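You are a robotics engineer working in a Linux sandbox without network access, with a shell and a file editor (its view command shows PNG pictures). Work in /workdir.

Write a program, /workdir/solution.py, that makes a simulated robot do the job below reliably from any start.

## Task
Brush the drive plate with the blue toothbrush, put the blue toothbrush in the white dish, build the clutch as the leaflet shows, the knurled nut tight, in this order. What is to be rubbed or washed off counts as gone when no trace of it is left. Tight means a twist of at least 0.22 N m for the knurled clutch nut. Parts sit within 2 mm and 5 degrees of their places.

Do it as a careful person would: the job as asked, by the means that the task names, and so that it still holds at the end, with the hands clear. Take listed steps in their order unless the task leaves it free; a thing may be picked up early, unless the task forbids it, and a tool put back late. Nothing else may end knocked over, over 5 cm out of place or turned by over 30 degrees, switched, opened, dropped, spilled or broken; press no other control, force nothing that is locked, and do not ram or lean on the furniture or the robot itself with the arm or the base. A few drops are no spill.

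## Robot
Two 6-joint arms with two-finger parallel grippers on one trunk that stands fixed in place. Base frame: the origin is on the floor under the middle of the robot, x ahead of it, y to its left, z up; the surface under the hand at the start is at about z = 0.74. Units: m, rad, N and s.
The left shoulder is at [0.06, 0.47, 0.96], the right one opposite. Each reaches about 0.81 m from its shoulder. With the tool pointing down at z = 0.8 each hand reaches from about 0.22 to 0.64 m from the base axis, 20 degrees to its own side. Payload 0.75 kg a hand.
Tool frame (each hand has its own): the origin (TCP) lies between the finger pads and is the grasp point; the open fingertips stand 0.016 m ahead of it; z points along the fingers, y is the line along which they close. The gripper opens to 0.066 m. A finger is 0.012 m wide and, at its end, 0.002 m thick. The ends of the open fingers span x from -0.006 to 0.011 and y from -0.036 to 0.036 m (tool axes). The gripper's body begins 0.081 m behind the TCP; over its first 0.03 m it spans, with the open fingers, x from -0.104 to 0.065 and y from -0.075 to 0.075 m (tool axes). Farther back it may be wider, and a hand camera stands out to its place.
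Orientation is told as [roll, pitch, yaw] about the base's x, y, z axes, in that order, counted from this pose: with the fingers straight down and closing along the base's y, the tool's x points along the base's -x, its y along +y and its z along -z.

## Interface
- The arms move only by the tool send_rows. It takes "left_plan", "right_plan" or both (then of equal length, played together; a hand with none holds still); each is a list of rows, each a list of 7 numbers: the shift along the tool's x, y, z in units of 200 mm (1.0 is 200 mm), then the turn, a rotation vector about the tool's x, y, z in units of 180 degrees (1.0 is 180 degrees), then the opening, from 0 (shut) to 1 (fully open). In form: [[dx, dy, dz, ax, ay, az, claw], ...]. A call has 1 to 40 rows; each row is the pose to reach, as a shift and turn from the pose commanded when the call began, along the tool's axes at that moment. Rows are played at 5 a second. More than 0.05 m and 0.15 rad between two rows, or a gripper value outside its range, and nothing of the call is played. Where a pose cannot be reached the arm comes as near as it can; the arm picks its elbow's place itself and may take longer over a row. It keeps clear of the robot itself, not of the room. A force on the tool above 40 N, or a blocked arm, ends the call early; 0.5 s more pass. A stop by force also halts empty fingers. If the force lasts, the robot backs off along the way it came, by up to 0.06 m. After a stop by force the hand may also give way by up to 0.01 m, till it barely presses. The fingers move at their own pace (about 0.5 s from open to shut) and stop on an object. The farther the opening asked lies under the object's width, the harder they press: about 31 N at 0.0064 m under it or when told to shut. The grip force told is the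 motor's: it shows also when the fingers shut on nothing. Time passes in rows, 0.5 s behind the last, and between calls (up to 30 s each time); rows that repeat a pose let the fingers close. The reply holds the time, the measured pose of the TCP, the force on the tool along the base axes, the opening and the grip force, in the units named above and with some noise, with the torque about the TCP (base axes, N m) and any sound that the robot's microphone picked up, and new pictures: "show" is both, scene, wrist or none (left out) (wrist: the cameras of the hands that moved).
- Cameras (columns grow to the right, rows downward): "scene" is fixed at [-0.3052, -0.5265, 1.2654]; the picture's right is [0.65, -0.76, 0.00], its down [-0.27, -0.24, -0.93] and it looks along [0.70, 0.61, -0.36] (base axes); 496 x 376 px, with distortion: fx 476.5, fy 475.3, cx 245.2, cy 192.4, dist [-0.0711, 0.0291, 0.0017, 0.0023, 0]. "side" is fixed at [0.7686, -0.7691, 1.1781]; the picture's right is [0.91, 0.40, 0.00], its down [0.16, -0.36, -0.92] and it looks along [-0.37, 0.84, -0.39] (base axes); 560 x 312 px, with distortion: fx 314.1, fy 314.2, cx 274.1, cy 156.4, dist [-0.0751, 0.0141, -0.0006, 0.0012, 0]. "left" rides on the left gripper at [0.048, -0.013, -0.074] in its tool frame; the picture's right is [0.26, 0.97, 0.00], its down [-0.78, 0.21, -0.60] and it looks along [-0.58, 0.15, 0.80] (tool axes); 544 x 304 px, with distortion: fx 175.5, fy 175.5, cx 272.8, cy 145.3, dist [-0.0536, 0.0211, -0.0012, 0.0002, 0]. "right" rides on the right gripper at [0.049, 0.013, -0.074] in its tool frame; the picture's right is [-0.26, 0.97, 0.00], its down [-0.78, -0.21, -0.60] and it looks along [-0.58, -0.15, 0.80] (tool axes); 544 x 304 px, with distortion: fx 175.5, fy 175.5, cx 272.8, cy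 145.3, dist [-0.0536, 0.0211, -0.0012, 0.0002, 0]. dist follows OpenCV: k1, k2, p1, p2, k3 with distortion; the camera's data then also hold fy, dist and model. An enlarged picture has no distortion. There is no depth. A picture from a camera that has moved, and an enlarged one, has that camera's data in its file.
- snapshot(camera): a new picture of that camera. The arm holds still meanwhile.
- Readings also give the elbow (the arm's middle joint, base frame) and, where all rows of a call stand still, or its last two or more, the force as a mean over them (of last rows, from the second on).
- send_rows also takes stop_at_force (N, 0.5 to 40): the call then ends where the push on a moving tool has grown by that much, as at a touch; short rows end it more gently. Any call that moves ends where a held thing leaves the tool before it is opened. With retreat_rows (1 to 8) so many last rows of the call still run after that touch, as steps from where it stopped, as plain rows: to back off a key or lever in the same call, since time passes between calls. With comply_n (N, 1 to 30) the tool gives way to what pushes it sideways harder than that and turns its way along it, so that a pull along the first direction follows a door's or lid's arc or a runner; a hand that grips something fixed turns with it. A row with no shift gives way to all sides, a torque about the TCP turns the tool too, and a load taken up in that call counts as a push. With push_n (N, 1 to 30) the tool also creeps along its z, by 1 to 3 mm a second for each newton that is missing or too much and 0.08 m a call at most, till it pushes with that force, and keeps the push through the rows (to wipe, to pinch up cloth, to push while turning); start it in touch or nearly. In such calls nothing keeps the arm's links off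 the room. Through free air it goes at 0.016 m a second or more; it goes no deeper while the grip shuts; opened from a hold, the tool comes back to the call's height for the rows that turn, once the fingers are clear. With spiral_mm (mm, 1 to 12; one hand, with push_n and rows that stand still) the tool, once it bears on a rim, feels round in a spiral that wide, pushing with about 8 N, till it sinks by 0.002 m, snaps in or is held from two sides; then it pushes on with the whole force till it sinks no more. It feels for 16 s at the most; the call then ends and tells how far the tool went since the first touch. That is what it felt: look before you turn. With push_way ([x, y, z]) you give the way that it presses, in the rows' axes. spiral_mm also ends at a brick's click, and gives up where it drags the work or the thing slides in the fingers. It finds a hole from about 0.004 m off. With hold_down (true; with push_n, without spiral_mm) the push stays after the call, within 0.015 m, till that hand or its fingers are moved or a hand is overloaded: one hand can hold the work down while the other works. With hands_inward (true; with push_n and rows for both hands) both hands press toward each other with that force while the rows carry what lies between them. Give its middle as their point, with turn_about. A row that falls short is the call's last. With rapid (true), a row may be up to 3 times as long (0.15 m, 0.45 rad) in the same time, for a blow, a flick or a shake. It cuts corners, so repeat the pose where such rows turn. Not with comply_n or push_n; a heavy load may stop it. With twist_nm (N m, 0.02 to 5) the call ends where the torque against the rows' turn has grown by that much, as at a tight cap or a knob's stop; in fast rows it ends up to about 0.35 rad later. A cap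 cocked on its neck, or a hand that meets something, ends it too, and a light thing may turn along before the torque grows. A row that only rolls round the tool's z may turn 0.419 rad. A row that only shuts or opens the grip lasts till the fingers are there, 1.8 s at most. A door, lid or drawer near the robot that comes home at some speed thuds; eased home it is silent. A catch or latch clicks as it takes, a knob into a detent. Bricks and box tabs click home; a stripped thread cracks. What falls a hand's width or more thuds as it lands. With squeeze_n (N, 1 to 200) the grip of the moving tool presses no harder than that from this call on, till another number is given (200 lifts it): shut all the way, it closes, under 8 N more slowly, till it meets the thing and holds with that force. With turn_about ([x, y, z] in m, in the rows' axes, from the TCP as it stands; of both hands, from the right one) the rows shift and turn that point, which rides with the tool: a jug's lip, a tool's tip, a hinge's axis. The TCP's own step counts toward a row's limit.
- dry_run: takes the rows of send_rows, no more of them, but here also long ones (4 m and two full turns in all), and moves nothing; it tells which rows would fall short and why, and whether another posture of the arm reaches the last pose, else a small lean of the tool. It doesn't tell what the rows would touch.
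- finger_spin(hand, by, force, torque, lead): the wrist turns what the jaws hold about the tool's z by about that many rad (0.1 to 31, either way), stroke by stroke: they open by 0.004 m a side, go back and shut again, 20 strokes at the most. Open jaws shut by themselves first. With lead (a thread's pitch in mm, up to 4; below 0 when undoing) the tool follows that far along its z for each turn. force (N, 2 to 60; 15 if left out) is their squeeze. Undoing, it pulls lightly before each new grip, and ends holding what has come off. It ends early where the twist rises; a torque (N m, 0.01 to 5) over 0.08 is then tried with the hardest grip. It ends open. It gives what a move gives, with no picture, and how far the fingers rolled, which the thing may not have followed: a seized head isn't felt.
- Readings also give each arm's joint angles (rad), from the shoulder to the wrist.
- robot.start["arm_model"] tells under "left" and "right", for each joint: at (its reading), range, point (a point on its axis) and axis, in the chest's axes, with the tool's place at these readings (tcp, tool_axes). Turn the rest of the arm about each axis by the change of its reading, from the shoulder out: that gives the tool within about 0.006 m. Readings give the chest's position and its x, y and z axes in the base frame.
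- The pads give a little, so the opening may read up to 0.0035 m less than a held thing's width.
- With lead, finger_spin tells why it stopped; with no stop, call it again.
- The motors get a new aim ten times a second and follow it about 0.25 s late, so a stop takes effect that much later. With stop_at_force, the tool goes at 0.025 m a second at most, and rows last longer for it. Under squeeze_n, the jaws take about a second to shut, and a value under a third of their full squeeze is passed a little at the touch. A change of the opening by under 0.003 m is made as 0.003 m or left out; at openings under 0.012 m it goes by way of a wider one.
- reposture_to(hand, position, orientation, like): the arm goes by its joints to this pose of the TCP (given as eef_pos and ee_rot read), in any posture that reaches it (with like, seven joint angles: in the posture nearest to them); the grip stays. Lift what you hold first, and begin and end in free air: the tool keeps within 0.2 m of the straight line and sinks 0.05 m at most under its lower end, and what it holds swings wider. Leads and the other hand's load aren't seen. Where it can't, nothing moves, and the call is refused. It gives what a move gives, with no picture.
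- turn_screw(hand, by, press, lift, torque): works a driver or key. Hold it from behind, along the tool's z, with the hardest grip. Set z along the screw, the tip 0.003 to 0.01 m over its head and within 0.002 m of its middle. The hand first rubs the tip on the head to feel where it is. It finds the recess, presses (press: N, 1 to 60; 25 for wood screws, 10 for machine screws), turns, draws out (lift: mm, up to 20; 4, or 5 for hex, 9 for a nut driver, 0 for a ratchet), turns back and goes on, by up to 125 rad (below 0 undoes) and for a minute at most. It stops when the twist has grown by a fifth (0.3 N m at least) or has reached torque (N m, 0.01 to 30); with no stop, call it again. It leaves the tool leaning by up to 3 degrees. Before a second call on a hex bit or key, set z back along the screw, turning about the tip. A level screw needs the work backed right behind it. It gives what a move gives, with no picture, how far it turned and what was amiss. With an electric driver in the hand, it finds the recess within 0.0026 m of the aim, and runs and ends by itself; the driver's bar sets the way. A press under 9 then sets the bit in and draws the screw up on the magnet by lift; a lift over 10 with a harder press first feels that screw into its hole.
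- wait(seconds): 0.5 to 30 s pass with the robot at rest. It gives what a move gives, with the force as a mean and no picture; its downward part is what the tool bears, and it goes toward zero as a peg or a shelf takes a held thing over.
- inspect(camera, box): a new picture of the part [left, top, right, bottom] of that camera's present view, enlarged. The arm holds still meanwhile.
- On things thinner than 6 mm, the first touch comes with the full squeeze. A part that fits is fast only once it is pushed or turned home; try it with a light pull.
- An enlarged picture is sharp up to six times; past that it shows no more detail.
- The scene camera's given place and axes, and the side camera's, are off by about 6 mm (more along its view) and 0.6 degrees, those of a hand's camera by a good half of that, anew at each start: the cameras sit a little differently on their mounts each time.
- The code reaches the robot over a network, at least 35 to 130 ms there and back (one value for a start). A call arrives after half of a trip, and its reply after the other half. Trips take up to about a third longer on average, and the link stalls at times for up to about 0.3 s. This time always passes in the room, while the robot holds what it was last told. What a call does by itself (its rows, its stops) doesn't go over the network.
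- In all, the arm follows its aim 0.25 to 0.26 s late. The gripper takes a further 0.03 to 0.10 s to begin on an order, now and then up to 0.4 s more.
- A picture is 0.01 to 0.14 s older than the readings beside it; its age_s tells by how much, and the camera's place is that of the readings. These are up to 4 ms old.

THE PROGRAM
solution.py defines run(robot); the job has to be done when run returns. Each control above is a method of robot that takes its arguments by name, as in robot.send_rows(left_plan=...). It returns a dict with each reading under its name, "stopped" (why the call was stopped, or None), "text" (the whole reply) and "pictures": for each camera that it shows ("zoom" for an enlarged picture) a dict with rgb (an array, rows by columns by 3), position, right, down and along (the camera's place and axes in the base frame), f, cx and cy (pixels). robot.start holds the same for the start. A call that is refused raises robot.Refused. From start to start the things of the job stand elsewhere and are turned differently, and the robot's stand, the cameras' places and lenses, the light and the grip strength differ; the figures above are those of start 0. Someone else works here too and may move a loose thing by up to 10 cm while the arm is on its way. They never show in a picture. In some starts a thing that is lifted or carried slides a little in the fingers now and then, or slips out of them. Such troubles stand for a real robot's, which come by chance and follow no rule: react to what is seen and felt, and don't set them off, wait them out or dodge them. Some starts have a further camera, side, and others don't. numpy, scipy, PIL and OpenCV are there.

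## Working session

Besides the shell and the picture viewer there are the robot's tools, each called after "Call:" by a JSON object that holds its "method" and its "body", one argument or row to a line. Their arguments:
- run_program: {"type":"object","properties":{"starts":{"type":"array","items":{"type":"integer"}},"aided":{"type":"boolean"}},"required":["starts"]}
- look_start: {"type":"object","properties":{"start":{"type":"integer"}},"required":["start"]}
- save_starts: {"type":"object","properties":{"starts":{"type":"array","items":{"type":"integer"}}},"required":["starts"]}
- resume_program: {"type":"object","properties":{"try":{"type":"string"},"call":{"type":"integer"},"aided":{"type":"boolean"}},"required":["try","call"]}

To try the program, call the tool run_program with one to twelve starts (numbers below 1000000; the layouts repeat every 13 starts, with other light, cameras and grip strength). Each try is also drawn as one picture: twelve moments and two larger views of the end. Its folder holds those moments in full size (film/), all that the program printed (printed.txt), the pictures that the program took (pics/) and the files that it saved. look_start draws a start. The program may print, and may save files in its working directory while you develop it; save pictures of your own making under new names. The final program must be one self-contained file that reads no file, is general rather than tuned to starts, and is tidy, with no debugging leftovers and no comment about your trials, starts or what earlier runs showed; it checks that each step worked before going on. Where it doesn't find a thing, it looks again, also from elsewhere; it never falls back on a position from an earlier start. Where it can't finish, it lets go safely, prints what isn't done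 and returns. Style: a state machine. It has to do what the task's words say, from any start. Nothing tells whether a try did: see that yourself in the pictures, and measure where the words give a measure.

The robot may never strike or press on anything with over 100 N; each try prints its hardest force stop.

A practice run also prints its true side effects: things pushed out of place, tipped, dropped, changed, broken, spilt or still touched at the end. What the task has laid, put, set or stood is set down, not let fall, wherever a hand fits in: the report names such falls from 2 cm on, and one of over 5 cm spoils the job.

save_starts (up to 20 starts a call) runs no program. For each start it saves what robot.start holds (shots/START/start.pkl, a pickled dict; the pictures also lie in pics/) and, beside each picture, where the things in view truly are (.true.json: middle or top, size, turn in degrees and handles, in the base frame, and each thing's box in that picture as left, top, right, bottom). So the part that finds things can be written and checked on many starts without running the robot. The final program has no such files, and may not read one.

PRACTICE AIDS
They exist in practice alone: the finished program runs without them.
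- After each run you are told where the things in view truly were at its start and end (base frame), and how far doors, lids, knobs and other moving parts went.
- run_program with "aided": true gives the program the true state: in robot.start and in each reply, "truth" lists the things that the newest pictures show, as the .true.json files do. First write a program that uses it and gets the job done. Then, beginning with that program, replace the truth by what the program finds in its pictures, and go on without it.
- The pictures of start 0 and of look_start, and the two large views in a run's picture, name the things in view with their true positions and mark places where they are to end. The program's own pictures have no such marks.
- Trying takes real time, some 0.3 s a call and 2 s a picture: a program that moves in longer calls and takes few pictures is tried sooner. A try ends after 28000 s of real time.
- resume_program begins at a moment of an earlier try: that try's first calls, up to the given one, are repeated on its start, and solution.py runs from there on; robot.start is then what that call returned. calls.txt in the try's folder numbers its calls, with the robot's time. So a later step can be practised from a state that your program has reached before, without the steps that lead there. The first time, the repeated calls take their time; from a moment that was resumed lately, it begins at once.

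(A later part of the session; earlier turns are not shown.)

```bash
cd /workdir; cat src/e_view.py src/f_hand.py src/g_arm.py
```

```text
# ----------------------------------------------------------------------------- pictures

class View:
    """An enlarged (pinhole) picture. Poses of things are given in its camera's frame."""

    def __init__(self, picture):
        self.rgb = picture["rgb"]
        self.f, self.centre = picture["f"], np.array([picture["cx"], picture["cy"]])
        axes = np.column_stack([picture["right"], picture["down"], picture["along"]])
        self.told = pose(picture["position"], Rotation.from_matrix(axes).as_matrix())
        self.size = np.array(self.rgb.shape[1::-1])
        self.smooth = cv2.GaussianBlur(np.sqrt(self.rgb.astype(np.float32) + 4) * 8, (0, 0), 0.7)
        self.free = np.ones(self.rgb.shape[:2], np.uint8)
        self._slopes = {}

    def pixels(self, points):
        return self.centre + self.f * points[..., :2] / np.maximum(points[..., 2:], 1e-4)

    def rays(self, pixels):
        pixels = np.asarray(pixels, float)
        return np.concatenate([(pixels - self.centre) / self.f, np.ones_like(pixels[..., :1])], -1)

    def open_at(self, pixels, border=3):
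        inside = np.all((pixels > border) & (pixels < self.size - 1 - border), -1)
        index = np.clip(np.round(pixels), 0, self.size - 1).astype(int)
        return inside & (self.free[index[..., 1], index[..., 0]] > 0)

    def sample(self, pixels, image=None):
        pixels = pixels.astype(np.float32)
        return cv2.remap(self.smooth if image is None else image, pixels[..., 0], pixels[..., 1],
                         cv2.INTER_LINEAR, borderMode=cv2.BORDER_REPLICATE)

    def outline(self, shape, T, others=()):
        """The visible edge points of a shape: points, pixels, normals, weights, plain sides."""
        points, tangents, weight, plain = shape.edges(inv(T)[:3, 3])
        points, tangents = move(T, points), tangents @ T[:3, :3].T
        pixels = self.pixels(points)
        along = self.pixels(points + 1e-4 * tangents) - pixels
        seen = np.linalg.norm(along, axis=1) * points[:, 2] / (self.f * 1e-4)
        weight = weight * self.open_at(pixels) * np.minimum(1, 1.5 * seen) * (points[:, 2] > 0.02)
        for other, place in others:
            back = inv(place)
            weight = weight * ~other.hides(move(back, points), back[:3, 3], 0.4 * MM)
        return points, pixels, unit(along)[:, ::-1] * [-1, 1], weight, plain

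    def edges_across(self, pixels, normals, plain, reach):
        """Offsets along the normals at which the picture has an edge, and their strengths."""
        offsets = np.arange(-reach - 6.5, reach + 6.6, 0.5)
        tangents = normals[:, ::-1] * [1, -1]
        line = pixels[:, None] + offsets[:, None] * normals[:, None]
        profile = sum(self.sample(line + side * tangents[:, None]) for side in (-2, -1, 0, 1, 2)) / 5
        slope = np.linalg.norm(profile[:, 3:] - profile[:, :-3], axis=2) / 1.5
        before, here, after = slope[:, 10:-12], slope[:, 11:-11], slope[:, 12:-10]
        peak = (here > before) & (here >= after)
        fine = 0.25 * (before - after) / np.minimum(before - 2 * here + after, -1e-6)
        mean = cv2.blur(slope, (7, 1))
        beside = np.where(plain[:, None] > 0, mean[:, 19:-3], mean[:, 3:-19]) * np.abs(plain[:, None])
        return (offsets[12:-13] + 0.25 + np.clip(fine, -0.3, 0.3),
                peak * here ** 2 / (here ** 2 + EDGE_SLOPE ** 2 + (5 * beside) ** 2))

    def slopes(self, blur):
        """For each of eight directions, how strongly an edge runs across it near each pixel."""
        if blur not in self._slopes:
            image = cv2.GaussianBlur(self.smooth, (0, 0), 0.7)
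            gx, gy = (cv2.Sobel(image, cv2.CV_32F, *d) / 8 for d in ((1, 0), (0, 1)))
            total = np.sum(gx * gx + gy * gy, 2)
            maps = []
            for angle in np.arange(8) * np.pi / 8:
                across = np.sum((gx * np.cos(angle) + gy * np.sin(angle)) ** 2, 2)
                strength = (2 * across - total).clip(0) / (total + EDGE_SLOPE ** 2)
                strength = np.where(self.free > 0, strength, 0.15).astype(np.float32)
                maps.append(cv2.GaussianBlur(strength, (0, 0), blur)
                            - 0.6 * cv2.GaussianBlur(strength, (0, 0), 4 * blur + 4))
            self._slopes[blur] = np.array(maps)
        return self._slopes[blur]

    def match(self, shape, T, reach, others=(), blur=1.0):
        """The best score of the shape's outline within reach pixels, and the pose there."""
        _, pixels, normals, weight, _ = self.outline(shape, T, others)
        use = weight > 0
        if use.sum() < 6:
            return -1.0, T
        reach = int(reach)
        maps = np.pad(self.slopes(blur), ((0, 0), (reach, reach), (reach, reach)))
        bins = np.round(np.arctan2(normals[:, 1], normals[:, 0]) * 8 / np.pi).astype(int) % 8
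        score = np.zeros((2 * reach + 1, 2 * reach + 1), np.float32)
        for (u, v), k, w in zip(np.round(pixels[use]).astype(int), bins[use], weight[use]):
            score += w * maps[k, v:v + 2 * reach + 1, u:u + 2 * reach + 1]
        v, u = np.unravel_index(np.argmax(score), score.shape)
        middle = np.average(pixels[use], 0, weight[use])
        old, new = unit(self.rays(middle)), unit(self.rays(middle + [u - reach, v - reach]))
        return float(score[v, u] / weight.sum()), pose(axes=rot(np.cross(old, new))) @ T


EDGE_SLOPE = 3.0


class Fit:
    """A fitted pose, with the share of the outline found and the information it carries."""

    def __init__(self, T, share, count, information):
        self.T, self.share, self.count, self.information = T, share, count, information


def refine(shape, T, sights, spread, reach=6.0, anchor=None):
    """Fit the pose T of a shape to its edges in one or more pictures.

    sights: (view, pose of T's frame in that camera, [(hiding shape, pose in T's frame)]).
    spread: how far the pose may lie from the anchor, along and about the shape's own axes.
    """
    anchor = T if anchor is None else anchor
    prior = np.diag(1 / np.square(spread)) if np.ndim(spread) == 1 else np.linalg.inv(spread)
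    widths = [w for w in (reach / 2, reach / 3) if w > 1.6] + [1.6, 1.0, 0.7]
    share = count = 0.0
    information = np.zeros((6, 6))
    for width in widths:
        found = []
        for view, frame, others in sights:
            placed = frame @ T
            points, pixels, normals, weight, plain = view.outline(
                shape, placed, [(s, frame @ P) for s, P in others])
            use = weight > 0
            if not use.any():
                continue
            points, normals = points[use], normals[use]
            push = np.c_[normals, -np.sum(normals * points[:, :2], 1) / points[:, 2]]
            push = (push * view.f / points[:, 2:]) @ placed[:3, :3]
            jacobian = np.c_[push, np.cross(move(inv(placed), points), push)]
            found.append((jacobian, weight[use],
                          *view.edges_across(pixels[use], normals, plain[use], np.ceil(2.5 * width))))
        if not found:
            return Fit(T, 0.0, 0.0, information)
        jacobian, weight, offsets, strength = (np.concatenate(part) for part in zip(*found))
        step, away = np.zeros(6), step_of(inv(anchor) @ T)
        for _ in range(6):
            miss = offsets - (jacobian @ step)[:, None]
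            belief = strength * np.exp(-0.5 * (miss / width) ** 2)
            total = belief.sum(1)
            trust = weight * total / (total + 0.15) / (2 * width) ** 2
            target = np.sum(belief * offsets, 1) / (total + 1e-9)
            information = jacobian.T @ (jacobian * trust[:, None])
            step = np.linalg.solve(information + prior, jacobian.T @ (trust * target) - prior @ away)
        T = T @ nudge(step)
        near = np.max(strength * (np.abs(miss) < 1.0), 1) > 0.3
        count = float(weight @ near)
        share = count / weight.sum()
    return Fit(T, share, count, information)



def locate(view, shape, T, spread, others=()):
    """Seek a shape round the pose T, as far as the covariance `spread` allows, and fit it."""
    doubt = np.sqrt(np.diag(spread))
    reach = min(110, 3 + 3 * doubt[:2].max() * view.f / T[2, 3])
    span = min(3 * doubt[5], shape.period / 2)
    scales = (0.94, 0.97, 1, 1.03, 1.06) if doubt[2] > 3 * MM else (1,)

    def turns(step):
        return np.linspace(-span, span, 1 + 2 * int(np.ceil(span / step - 0.5))) if span > step / 2 else [0.0]

    def best(poses, reach):
        return max((view.match(shape, P, reach, others, 1.2) for P in poses), key=lambda found: found[0])

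    score, found = best((pose(T[:3, 3] * scale, T[:3, :3]) @ flat(0, 0, 0, turn)
                         for scale in scales for turn in turns(max(span / 4, 4 * DEG))), reach)
    if span > 10 * DEG:
        middle = found @ flat(0, 0, 0, -yaw_of(inv(T) @ found))
        score, found = best((middle @ flat(0, 0, 0, turn) for turn in turns(2.5 * DEG)), 5)
    anchor = T @ flat(0, 0, 0, yaw_of(inv(T) @ found) if span > 10 * DEG else 0)
    fit = refine(shape, found, [(view, np.eye(4), others)], spread, 6, anchor)
    fit.score = score
    return fit

# ----------------------------------------------------------------------------- the hand

OPENING = 66 * MM
TIP = np.array([3.2, 0.0, 16.0]) * MM       # middle of the fingertips' ends, in the tool frame


def finger_corners(width, side):
    """Corners of a finger's front part: four at the tip, then four farther back."""
    corners = np.array([[-1.8, -0.1, 16], [8.2, -0.1, 16], [8.2, 1.57, 16], [-1.8, 1.57, 16],
                        [-14.8, 3.5, -21.5], [15.7, 3.5, -21.5], [15.7, 18.7, -21.5],
                        [-14.8, 18.7, -21.5]]) * MM
    return (corners + [0, width / 2, 0]) * [1, side, 1]


def finger_points(width):
    """Points all over both fingers, those of the tips first."""
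    corners = np.array([finger_corners(width, side) for side in (1, -1)]).reshape(2, 2, 4, 3)
    corners = np.concatenate([corners, (corners + np.roll(corners, 1, 2)) / 2], 2)
    tip, back = corners[:, 0].reshape(-1, 3), corners[:, 1].reshape(-1, 3)
    return np.vstack([tip + t * (back - tip) for t in (0, 0.15, 0.3, 0.45, 0.6, 0.75, 0.9, 1.05, 1.2, 1.4, 1.7)])


def body_points():
    """Points on the front of the gripper's body and of its camera."""
    front = [(x, y, -81) for x in np.linspace(-104, 65, 10) for y in np.linspace(-75, 75, 9)]
    back = [(x, y, -111) for x in (-104, 65) for y in np.linspace(-75, 75, 9)]
    camera = [(x, y, z) for x, z in ((35, -78), (62, -60)) for y in np.linspace(-35, 35, 5)]
    return np.array(front + back + camera) * MM


BODY = body_points()


def leaning(heading, tilt):
    """The tool's axes when the fingers point down and, by the tilt, toward the heading."""
    return rot(UP * heading) @ rot([0, -tilt, 0]) @ FINGERS_DOWN


def finger_shape(width, mount):
    """The outline of both fingers as their camera sees it."""
    shape = Shape(2 * np.pi)
    for side in (1, -1):
        corners = finger_corners(width, side)
        seen = move(inv(mount), corners)
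        hull = cv2.convexHull((seen[:, :2] / seen[:, 2:]).astype(np.float32), returnPoints=False)
        for a, b in zip(hull.ravel(), np.roll(hull.ravel(), -1)):
            if min(a, b) < 4:
                shape.line(corners[a] / MM, corners[b] / MM, 8 if max(a, b) < 4 else 24, plain=0)
    return shape


def mask(view, points):
    """Strike the hull of some points out of a picture."""
    hull = cv2.convexHull(np.round(view.pixels(points).clip(-2e4, 2e4)).astype(np.int32))
    cv2.fillConvexPoly(view.free, hull, 0)


def mask_fingers(view, width, mount, margin=1.0 * MM):
    """Strike the fingers out of a picture from their camera."""
    for side in (1, -1):
        corners = finger_corners(width, side)
        back = corners[4:] + 0.9 * (corners[4:] - corners[:4]) + [0, side * 8 * MM, 0]
        mask(view, move(inv(mount), np.r_[corners, back]))
    size = 2 * int(margin * view.f / 0.1 + 1.5) + 1
    view.free = cv2.erode(view.free, cv2.getStructuringElement(cv2.MORPH_ELLIPSE, (size, size)))


# ----------------------------------------------------------------------------- the arms

class Arm:
    """One arm: its readings, the errors found in them, and its moves.

    Poses are true ones. `errors` holds the joints' offsets (6), the base's shift and
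    tilt (5) and the camera's place on its mount (6).
    """

    ERROR_SPREAD = np.r_[np.array([1.2, 1, 1, 4, 1.5, 4]) * DEG, np.array([3, 3, 4]) * MM,
                         np.full(2, 0.3 * DEG), np.full(3, 3 * MM), np.full(3, 0.4 * DEG)]
    PLAY = np.array([0.09, 0.72, 0.36, 0.08, 0.15, 0.1]) * DEG    # lag of each joint by friction
    SAG = np.array([0, -0.5, 0.05, 0, -0.18, 0]) * DEG            # and by the arm's weight
    RUN_UP = np.array([0.2, 0.3, 0.4, 0.5, 0.5, 0.5]) * DEG
    STRETCH = 0.594

    def __init__(self, robot, name):
        self.robot, self.name = robot, name
        start = robot.start
        self.chain = Chain(start["arm_model"][name], np.array(start["chest position"]).round(2))
        self.lens = start["pictures"][name]
        self.read(start)
        self.told_mount = inv(self.told) @ View(self.lens).told
        self.errors = np.zeros(len(self.ERROR_SPREAD))
        self.claw = min(1.0, self.width / OPENING + 0.01)
        self.lag = np.c_[self.SAG, self.PLAY]           # per joint: steady part, part by direction
        self.lag_doubt = np.array([np.diag([0.5 * DEG, 0.25 * p]) ** 2 for p in self.PLAY])
        self.side = np.zeros(6)                         # which way each joint last went
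        self.aim, self.goal = self.told, self.q

    def read(self, reply):
        axes = Rotation.from_euler("xyz", reply[self.name + "_ee_rot"]).as_matrix() @ FINGERS_DOWN
        self.told = pose(reply[self.name + "_eef_pos"], axes)
        self.q = self.chain.inverse(self.told)
        self.width = reply[self.name + "_width"]
        self.force = np.array(reply[self.name + "_wrist_force"])
        self.torque = np.array(reply[self.name + "_torque"])
        self.reply = reply

    # -- the calibrated model

    @property
    def base(self):
        foot = self.chain.shoulder
        return pose(foot) @ nudge(np.r_[self.errors[6:11], 0]) @ pose(-foot)

    @property
    def mount(self):
        return self.told_mount @ nudge(self.errors[11:])

    def tool_at(self, q):
        return self.base @ self.chain.forward(q + self.errors[:6])[0]

    @property
    def tool(self):
        return self.tool_at(self.q)

    def joints_for(self, T):
        return self.chain.inverse(inv(self.base) @ T) - self.errors[:6]

    def camera_at(self, q):
        """The camera's pose, and its twist about the origin per joint angle and per error."""
        T, points, axes = self.chain.forward(q + self.errors[:6])
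        camera = self.base @ T @ self.mount
        by_joint = np.c_[np.cross(points, axes), axes].T
        by_base = carry(pose(self.chain.shoulder))[:, :5]
        return camera, by_joint, np.c_[by_joint, by_base, carry(camera)]

    def strain(self, T):
        """How awkward a pose is for the arm; infinite if it is out of reach."""
        told = inv(self.base) @ T
        stretch = self.chain.stretch(told)
        if not 0.17 < stretch < self.STRETCH:
            return np.inf
        q = self.chain.inverse(told) - self.errors[:6]
        low, high = self.chain.limits.T
        if np.any((q < low + 0.1) | (q > high - 0.1)) or q[4] < 0.3 or abs(q[3]) > 1.7:
            return np.inf
        return (max(0, (stretch - 0.56) / 0.034) ** 2 + max(0, (0.8 - q[4]) / 0.4) ** 2
                + 0.5 * q[3] ** 2 + 0.1 * q[5] ** 2)

    # -- moves

    def send(self, route, learn=None, **options):
        """Play joint angles as rows, each led by the lag that its joints will have."""
        aims, last, pace = [], self.aim, 3 if options.get("rapid") else 1
        for q in route:
            self.side = np.clip(self.side + (q - self.goal) / (0.06 * DEG), -1, 1)
            self.goal = q
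            aim = self.chain.forward(q + self.lag[:, 0] + self.lag[:, 1] * self.side)[0]
            step = step_of(inv(last) @ aim)
            count = 1 + int(max(length(step[:3]) / 0.048, length(step[3:]) / 0.145) / pace)
            aims += [last @ nudge(step * (k + 1) / count) for k in range(count)]
            last = aim
        rows = []
        for aim in aims:
            step = step_of(inv(self.aim) @ aim)
            rows.append([*(step[:3] / 0.2).tolist(), *(step[3:] / np.pi).tolist(), self.claw])
            if len(rows) == 40 or length(step[3:]) > 2.5 or aim is aims[-1]:
                self.read(self.robot.send_rows(**{self.name + "_plan": rows}, **options))
                self.aim, rows = aim, []
                if self.reply["stopped"] or "commanded pose is now" in self.reply["text"]:
                    self.resume()
                    return False
        if learn is not None:
            self.learn(learn)
        return True

    def resume(self):
        """Take up from the readings after the robot has moved the arm by itself."""
        self.side, self.goal, self.aim = np.zeros(6), self.q, self.told
        self.lag_doubt[:, 0, 0] += (0.3 * self.PLAY) ** 2

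    def learn(self, travel):
        """Correct the joints' lags by how far they came to rest from their goal."""
        for j, miss in enumerate(self.goal - self.q):
            doubt, h = self.lag_doubt[j], np.array([1.0, self.side[j]])
            doubt[0, 0] += (0.1 * DEG) ** 2 * (0.5 + 10 * travel)
            gain = doubt @ h / (h @ doubt @ h + (0.13 * DEG) ** 2)
            self.lag[j] += gain * np.clip(miss, -2 * DEG, 2 * DEG)
            doubt -= np.outer(gain, h @ doubt)
        self.lag[:, 1] = np.clip(self.lag[:, 1], 0.3 * self.PLAY, 2 * self.PLAY)

    def line(self, T, step, start=None):
        """Joint angles along a straight line of the tool."""
        start = self.tool_at(self.goal) if start is None else start
        shift, turn = T[:3, 3] - start[:3, 3], rotvec(T @ inv(start))
        count = int(np.ceil(max(length(shift) / step, length(turn) / 0.13, 1)))
        return [self.joints_for(pose(start[:3, 3] + shift * t, rot(turn * t) @ start[:3, :3]))
                for t in np.arange(1, count + 1) / count]

    def sweep(self, q):
        """Joint angles along a straight line of the joints."""
        change = q - self.goal
        count = int(np.ceil(max(np.abs(change) @ [0.65, 0.65, 0.4, 0.2, 0.2, 0] / 0.035,
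                                length(change) / 0.12, 1)))
        return list(self.goal + np.outer(np.arange(1, count + 1) / count, change))

    def slide(self, T, step, **options):
        route = self.line(T, step)
        return self.send(route + route[-1:], **options)

    def stroke(self, T, height, free=False):
        """Come down on a pose from above. The joints stick, so each takes a run-up and arrives
        from a known side. A stroke that touches nothing teaches how far they lag."""
        top = shifted(T, UP * height)
        down, first = self.line(T, 4 * MM, top), self.joints_for(top)
        start = first - np.where(down[-1] >= first, 1, -1) * self.RUN_UP
        route = self.line(top, 8 * MM)[:-1] + [start, start, first] + down + down[-1:]
        return self.send(route, learn=0.1 if free else None)

    def miss(self, T, point=TIP):
        """By what a point of the hand is off from where it would be at this pose."""
        return move(self.tool, point) - move(T, point)

    def poise(self, T, point=TIP, within=0.7 * MM):
        """Repeat strokes in free air until they end close to the pose."""
        for _ in range(4):
            if not self.stroke(T, 9 * MM, free=True):
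                return False
            if length(self.miss(T, point)) < within:
                break
        return True

    def ease(self):
        """Take the strain off the shoulder, which would else creep on or keep pressing."""
        self.side[1] = 0.0
        self.goal = np.r_[self.goal[0], self.q[1], self.goal[2:]]

    def raised(self, T, lift):
        """The pose that much higher, drawn in as far as the arm's reach demands."""
        inward = unit(np.r_[(self.chain.shoulder - T[:3, 3])[:2], 0])
        for pull in np.arange(0, 0.2, 0.003):
            high = shifted(T, UP * lift + inward * pull)
            if self.chain.stretch(inv(self.base) @ high) < self.STRETCH + 3 * MM:
                break
        return high

    def grip(self, width, rows=4, **options):
        self.claw = float(np.clip(width / OPENING, 0, 1))
        return self.send([self.goal] * rows, **options)

    def bearing(self, point):
        """The direction from the shoulder to a point."""
        return np.arctan2(*(point - self.chain.shoulder)[1::-1])

    # -- pictures

    def look(self, points=None, margin=0.1, zoom=6.0):
        """A picture from the hand's camera, enlarged round points given in the camera's frame."""
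        size = np.array(self.lens["rgb"].shape[1::-1], float)
        low, span = np.zeros(2), size
        if points is not None:
            xy = points[:, :2] / np.maximum(points[:, 2:], 0.02)
            square = np.minimum(np.sum(xy ** 2, 1, keepdims=True), 3)
            xy *= 1 + self.lens["dist"][0] * square + self.lens["dist"][1] * square ** 2
            pixels = np.clip(xy * self.lens["f"] + [self.lens["cx"], self.lens["cy"]], 0, size)
            span = size * np.clip(np.max(np.ptp(pixels, axis=0) / size) * (1 + margin), 1 / zoom, 1)
            low = np.clip((pixels.min(0) + pixels.max(0) - span) / 2, 0, size - span)
        box = [int(v) for v in np.round(np.r_[low, low + span])]
        view = View(self.robot.inspect(camera=self.name, box=box)["pictures"]["zoom"])
        view.q = self.chain.inverse(view.told @ inv(self.told_mount))
        return view
```

```bash
cd /workdir; cat src/h_map.py src/i_world.py src/j_plan.py
```

```text
# ----------------------------------------------------------------------------- self-calibration

class Spot:
    """Where a part lies flat and at rest: x, y and yaw are found, z is known."""

    def __init__(self, T, z):
        self.place, self.z = np.array([T[0, 3], T[1, 3], yaw_of(T)]), z

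    @property
    def T(self):
        return flat(self.place[0], self.place[1], self.z, self.place[2])


class Calibration:
    """Finds an arm's errors and the parts' places together, from all that its camera has seen."""

    JOINT_NOISE = np.array([0.03, 0.03, 0.04, 0.1, 0.1, 0.1]) * DEG

    def __init__(self, arm):
        self.arm, self.spots, self.sightings = arm, [], []
        self.count = len(arm.errors)
        self.weight, self.mean = np.diag(arm.ERROR_SPREAD ** -2), np.zeros(self.count)
        self.solve()

    def columns(self, spot):
        return self.count + 3 * self.spots.index(spot) + np.arange(3)

    def add_mount(self, fit):
        """Take in a fit of the fingers, which gives the tool's pose in the camera."""
        back = carry(inv(fit.T))
        information = loosened(back.T @ fit.information @ back, scatter(0.1 * MM, 0.1 * DEG))
        weight = self.weight[11:, 11:]
        measured = step_of(inv(self.arm.told_mount) @ inv(fit.T))
        self.mean[11:] = np.linalg.solve(weight + information, weight @ self.mean[11:] + information @ measured)
        weight += information
        self.solve()

    def noise(self, by_joint, camera, T):
        """The scatter of a part's pose, in its own frame, that no calibration takes away."""
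        by_joint = carry(inv(T)) @ by_joint * self.JOINT_NOISE
        depth = np.r_[(inv(T) @ camera)[:3, 3] * 0.003, 0, 0, 0]
        return by_joint @ by_joint.T + np.outer(depth, depth) + scatter(0.15 * MM, 0.1 * DEG)

    def doubt(self, view, T, spot=None):
        """The covariance, in its own frame, of a part's pose as foretold for a picture."""
        camera, by_joint, by_error = self.arm.camera_at(view.q)
        jacobian, columns = -carry(inv(T)) @ by_error, np.arange(self.count)
        if spot in self.spots:
            jacobian, columns = np.c_[jacobian, self.by_place(T)], np.r_[columns, self.columns(spot)]
        return (jacobian @ self.covariance[np.ix_(columns, columns)] @ jacobian.T
                + self.noise(by_joint, camera, T))

    @staticmethod
    def by_place(T):
        jacobian = np.zeros((6, 3))
        jacobian[:3, :2], jacobian[5, 2] = T[:2, :3].T, 1.0
        return jacobian

    def add(self, view, spot, fit):
        if spot not in self.spots:
            self.spots.append(spot)
        camera, by_joint, _ = self.arm.camera_at(view.q)
        self.sightings.append((view.q, spot, fit.T, loosened(fit.information, self.noise(by_joint, camera, spot.T))))
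        self.solve()

    def swing(self, angle):
        """Turn all about the arm's first joint, which an arm cannot tell from its own pictures."""
        foot = self.arm.chain.shoulder
        turn = pose(foot, rot(UP * angle)) @ pose(-foot)
        for errors in (self.arm.errors, self.mean):
            errors[0] += angle * np.sign(self.arm.chain.axes[0, 2])
        for spot in self.spots:
            spot.place = Spot(turn @ spot.T, spot.z).place
        self.solve()
        return turn

    def solve(self):
        arm, own = self.arm, np.arange(self.count)
        size = self.count + 3 * len(self.spots)
        for _ in range(5):
            normal, pull = np.eye(size) * 25.0, np.zeros(size)
            normal[np.ix_(own, own)] += self.weight
            pull[own] += self.weight @ (self.mean - arm.errors)
            for q, spot, seen, information in self.sightings:
                camera, _, by_error = arm.camera_at(q)
                T = spot.T
                miss = step_of(inv(camera @ seen) @ T)
                jacobian = np.c_[-carry(inv(T)) @ by_error, self.by_place(T)]
                weighted = jacobian.T @ information / np.sqrt(1 + miss @ information @ miss / 16)
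                columns = np.r_[own, self.columns(spot)]
                normal[np.ix_(columns, columns)] += weighted @ jacobian
                pull[columns] -= weighted @ miss
            self.covariance = np.linalg.inv(normal)
            step = self.covariance @ pull
            arm.errors += step[own]
            for spot in self.spots:
                spot.place += step[self.columns(spot)]
            if np.abs(step).max() < 3e-4:
                break


def scatter(shift, turn):
    """The covariance of a pose that is in doubt by this much along and about its axes."""
    return np.diag(np.r_[np.broadcast_to(shift, 3), np.broadcast_to(turn, 3)] ** 2)


def loosened(information, noise):
    """The information that is left when noise with this covariance is added."""
    return information @ np.linalg.inv(np.eye(6) + noise @ information)


# ----------------------------------------------------------------------------- what lies where

class Thing:
    """Something on the table, where it was last seen."""

    def __init__(self, kind, T, level=TABLE):
        self.kind, self.T = kind, T
        self.level = level          # the height that it lies flat on, if that is known
        self.spot = None            # its place in the calibration, for as long as it stays put
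        self.rest = None            # what it lies on, if not on the table
        self.fitted = False

    @property
    def middle(self):
        return move(self.T, UP * self.kind.height / 2)

    @property
    def points(self):
        return move(self.T, self.kind.points)

    @property
    def lying(self):
        return tilt_of(self.T) > 45 * DEG


class World:
    """The things that are known, and the room that they leave."""

    CARRY = 45 * MM             # nothing travels lower than this over the table

    def __init__(self):
        self.things = []

    def all(self, kind):
        return [thing for thing in self.things if thing.kind is kind]

    def one(self, kind):
        return self.all(kind)[0]

    def clearance(self, points, ignore=()):
        """How far the nearest of the points is from the table or from any thing."""
        least = points[:, 2].min() - TABLE
        for thing in self.things:
            offset = points - thing.middle
            near = points[np.sum(offset ** 2, 1) < (thing.kind.radius + thing.kind.height + 0.03) ** 2]
            if len(near) and thing not in ignore:
                least = min(least, thing.kind.shape.distance(move(inv(thing.T), near)).min())
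        return least

    def lift(self, points, ignore=()):
        """How much higher the points have to be to pass over everything."""
        lift = max(0.0, TABLE + self.CARRY - points[:, 2].min())
        while lift < 0.2 and self.clearance(points + UP * lift, ignore) < 16 * MM:
            lift += 8 * MM
        return lift

    def crowding(self, T, width, ignore=()):
        """How tight a pose is for the hand; infinite if it does not fit."""
        body = move(T, BODY)
        fingers = self.clearance(move(T, finger_points(width)) + UP * 4 * MM, ignore)
        room = self.clearance(body) if fingers > 0 else 0.0
        if room < 6 * MM:
            return np.inf
        back = max(thing.points[:, 0].max() for thing in self.things if thing.kind is not SPRING)
        return (2 * max(0, 1 - fingers / (4 * MM)) ** 2 + 2 * max(0, 1 - room / (20 * MM)) ** 2
                + max(0, (body[:, 0].max() - back) / 0.06) ** 2)

    def free_spots(self, thing, shoulders):
        """Places with room for a thing, the best for arms with these shoulders first.
        They lie between the other things, where there is sure to be table."""
        ground = np.vstack([other.points[:, :2] for other in self.things])
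        outline = cv2.convexHull(ground.astype(np.float32))
        taken = np.vstack([other.points[:, :2] for other in self.things if other is not thing])
        spots = np.mgrid[0.2:0.8:0.01, -0.6:0.7:0.01].reshape(2, -1).T
        spots = spots[[cv2.pointPolygonTest(outline, tuple(spot.tolist()), False) > 0 for spot in spots]]
        room = cKDTree(taken).query(spots)[0] - thing.kind.radius
        far = np.max([np.linalg.norm(spots - shoulder[:2], axis=1) for shoulder in shoulders], 0)
        cost = 4 * (1 - room / 0.035).clip(0) ** 2 + ((far - 0.5) / 0.1).clip(0) ** 2
        chosen = []
        for index in np.argsort(cost):
            if room[index] > 4 * MM and all(length(spots[index] - spot[:2]) > 0.025 for spot in chosen):
                chosen.append(np.r_[spots[index], TABLE])
            if len(chosen) == 6:
                break
        return chosen


# ----------------------------------------------------------------------------- grips

class Grip:
    """A way to hold a part: the tool's pose in the part's frame, and the openings for it."""

    def __init__(self, T, width, gap, cost=0.0, flush=False):
        self.T, self.width, self.opening = T, width, min(width + 2 * gap, OPENING)
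        self.cost = cost
        self.flush = flush          # the fingertips stand on what the part lies on


def pinch(middle, heading, tilt, low):
    """The tool's pose that has the pads' middle line at a point, and their ends at height low."""
    pad = finger_corners(0.0, 1)[[0, 1, 5, 4]] @ leaning(0, tilt).T
    pad[:, 2] += (lift := low - pad[:, 2].min())
    across = [a[0] + (b[0] - a[0]) * (middle[2] - a[2]) / (b[2] - a[2])
              for a, b in zip(pad, np.roll(pad, -1, 0)) if (a[2] - middle[2]) * (b[2] - middle[2]) < 0]
    return flat(middle[0], middle[1], 0, heading) @ pose((-np.mean(across), 0, lift), leaning(0, tilt))


TILTS = np.array([0, 10, 18, 25, 30, 35, 40, 45]) * DEG
HEADINGS = spokes(24)

# For the round parts: width, room beside each finger, and the choices of the fingertips'
# height, the height of the hold and their cost.
ROUND_GRIPS = {PLATE: (28.4, 9, [(18, 28, 0)]), COVER: (40, 9, [(5, 9, 0)]), NUT: (35, 9, [(3.5, 9, 0)]),
               SPRING: (10.4, 8, [(11, 17, 0), (15, 19, 1)])}
# For the discs: the inner and outer radius of the wall, at the tabs or teeth and between them.
WALL_GRIPS = {FRICTION: [(30.8, 54.45), (30.8, 49.45)], STEEL: [(26.65, 50), (30.35, 50)]}


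def grips_for(thing):
    """All the ways to take a thing as it lies."""
    kind = thing.kind
    if kind is BRUSH:
        return [Grip(pinch(BRUSH_HOLD, 0, tilt, 11 * MM), 12 * MM, 10 * MM) for tilt in TILTS]
    if kind in WALL_GRIPS:
        return wall_grips(thing)
    if thing.lying:
        axis = np.arctan2(thing.T[1, 2], thing.T[0, 2])
        ground = inv(thing.T) @ flat(*thing.middle[:2], thing.middle[2] - kind.radius, axis)
        return [Grip(ground @ pinch((0, 0, kind.radius), heading, tilt, 1.5 * MM), 10.4 * MM, 8 * MM)
                for heading in spokes(2) for tilt in np.array([-30, 30, 35, 40, 45]) * DEG]
    width, gap, holds = ROUND_GRIPS[kind]
    return [Grip(pinch((0, 0, hold * MM), heading, tilt, low * MM), width * MM, gap * MM, cost + 2 * tilt ** 2)
            for low, hold, cost in holds for tilt in TILTS for heading in HEADINGS]


def wall_grips(disc):
    """A disc is too wide for the hand, so it is taken by its wall: one finger goes into its bore."""
    kind, grips = disc.kind, []
    for index, angle in enumerate(spokes(2 * round(2 * np.pi / kind.shape.period))):
        inner, outer = np.array(WALL_GRIPS[kind][index % 2]) * MM
        middle = polar((inner + outer) / 2, angle, kind.height / 2)
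        for heading in (angle + np.pi / 2, angle - np.pi / 2):
            for tilt in TILTS:
                grip = Grip(pinch(middle, heading, tilt, -1.2 * MM), outer - inner, 6 * MM, 2 * tilt ** 2)
                tips = move(disc.T @ grip.T, np.r_[finger_points(grip.opening), finger_points(grip.width)])
                if not disc.rest or disc.rest.kind.shape.distance(move(inv(disc.rest.T), tips)).min() < 3 * MM:
                    grip.T, grip.flush, grip.cost = shifted(grip.T, UP * 1.2 * MM), True, grip.cost + 2
                grips.append(grip)
    return grips


BRUSH_HOLD = np.array([66, 0, 17.5]) * MM
BRUSH_TOE = np.array([87, 0, 4.5]) * MM
SCRUBBING = pose(axes=rot([0, 7 * DEG, 0])) @ pose(-BRUSH_TOE)      # the brush, from its bristles' tip


class Planner:
    """Chooses grips that suit both the taking and the placing."""

    def __init__(self, world):
        self.world = world

    def cost(self, arm, T, width, rise, ignore=()):
        """The cost of a pose of the tool that is come down on from a height."""
        cost = arm.strain(T)
        if cost < np.inf:
            cost += 0.3 * arm.strain(shifted(T, UP * rise))
        if cost < np.inf:
            cost += self.world.crowding(T, width, ignore)
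        return cost

    def best(self, arm, thing, places, rise=30 * MM, grips=None):
        """The best grip on a thing, the best of the places for it, and their cost."""
        known, best = {}, (None, None, np.inf)
        for grip in grips or grips_for(thing):
            taking = grip.cost + self.cost(arm, thing.T @ grip.T, grip.opening, 30 * MM, [thing])
            if taking >= best[2]:
                continue
            for place in places:
                T = place @ grip.T
                key = tuple(np.round(T[:3] * 2000).ravel().astype(int))
                if key not in known:
                    known[key] = self.cost(arm, T, grip.width + 5 * MM, rise, [thing])
                if taking + known[key] < best[2]:
                    best = grip, place, taking + known[key]
        return best
```

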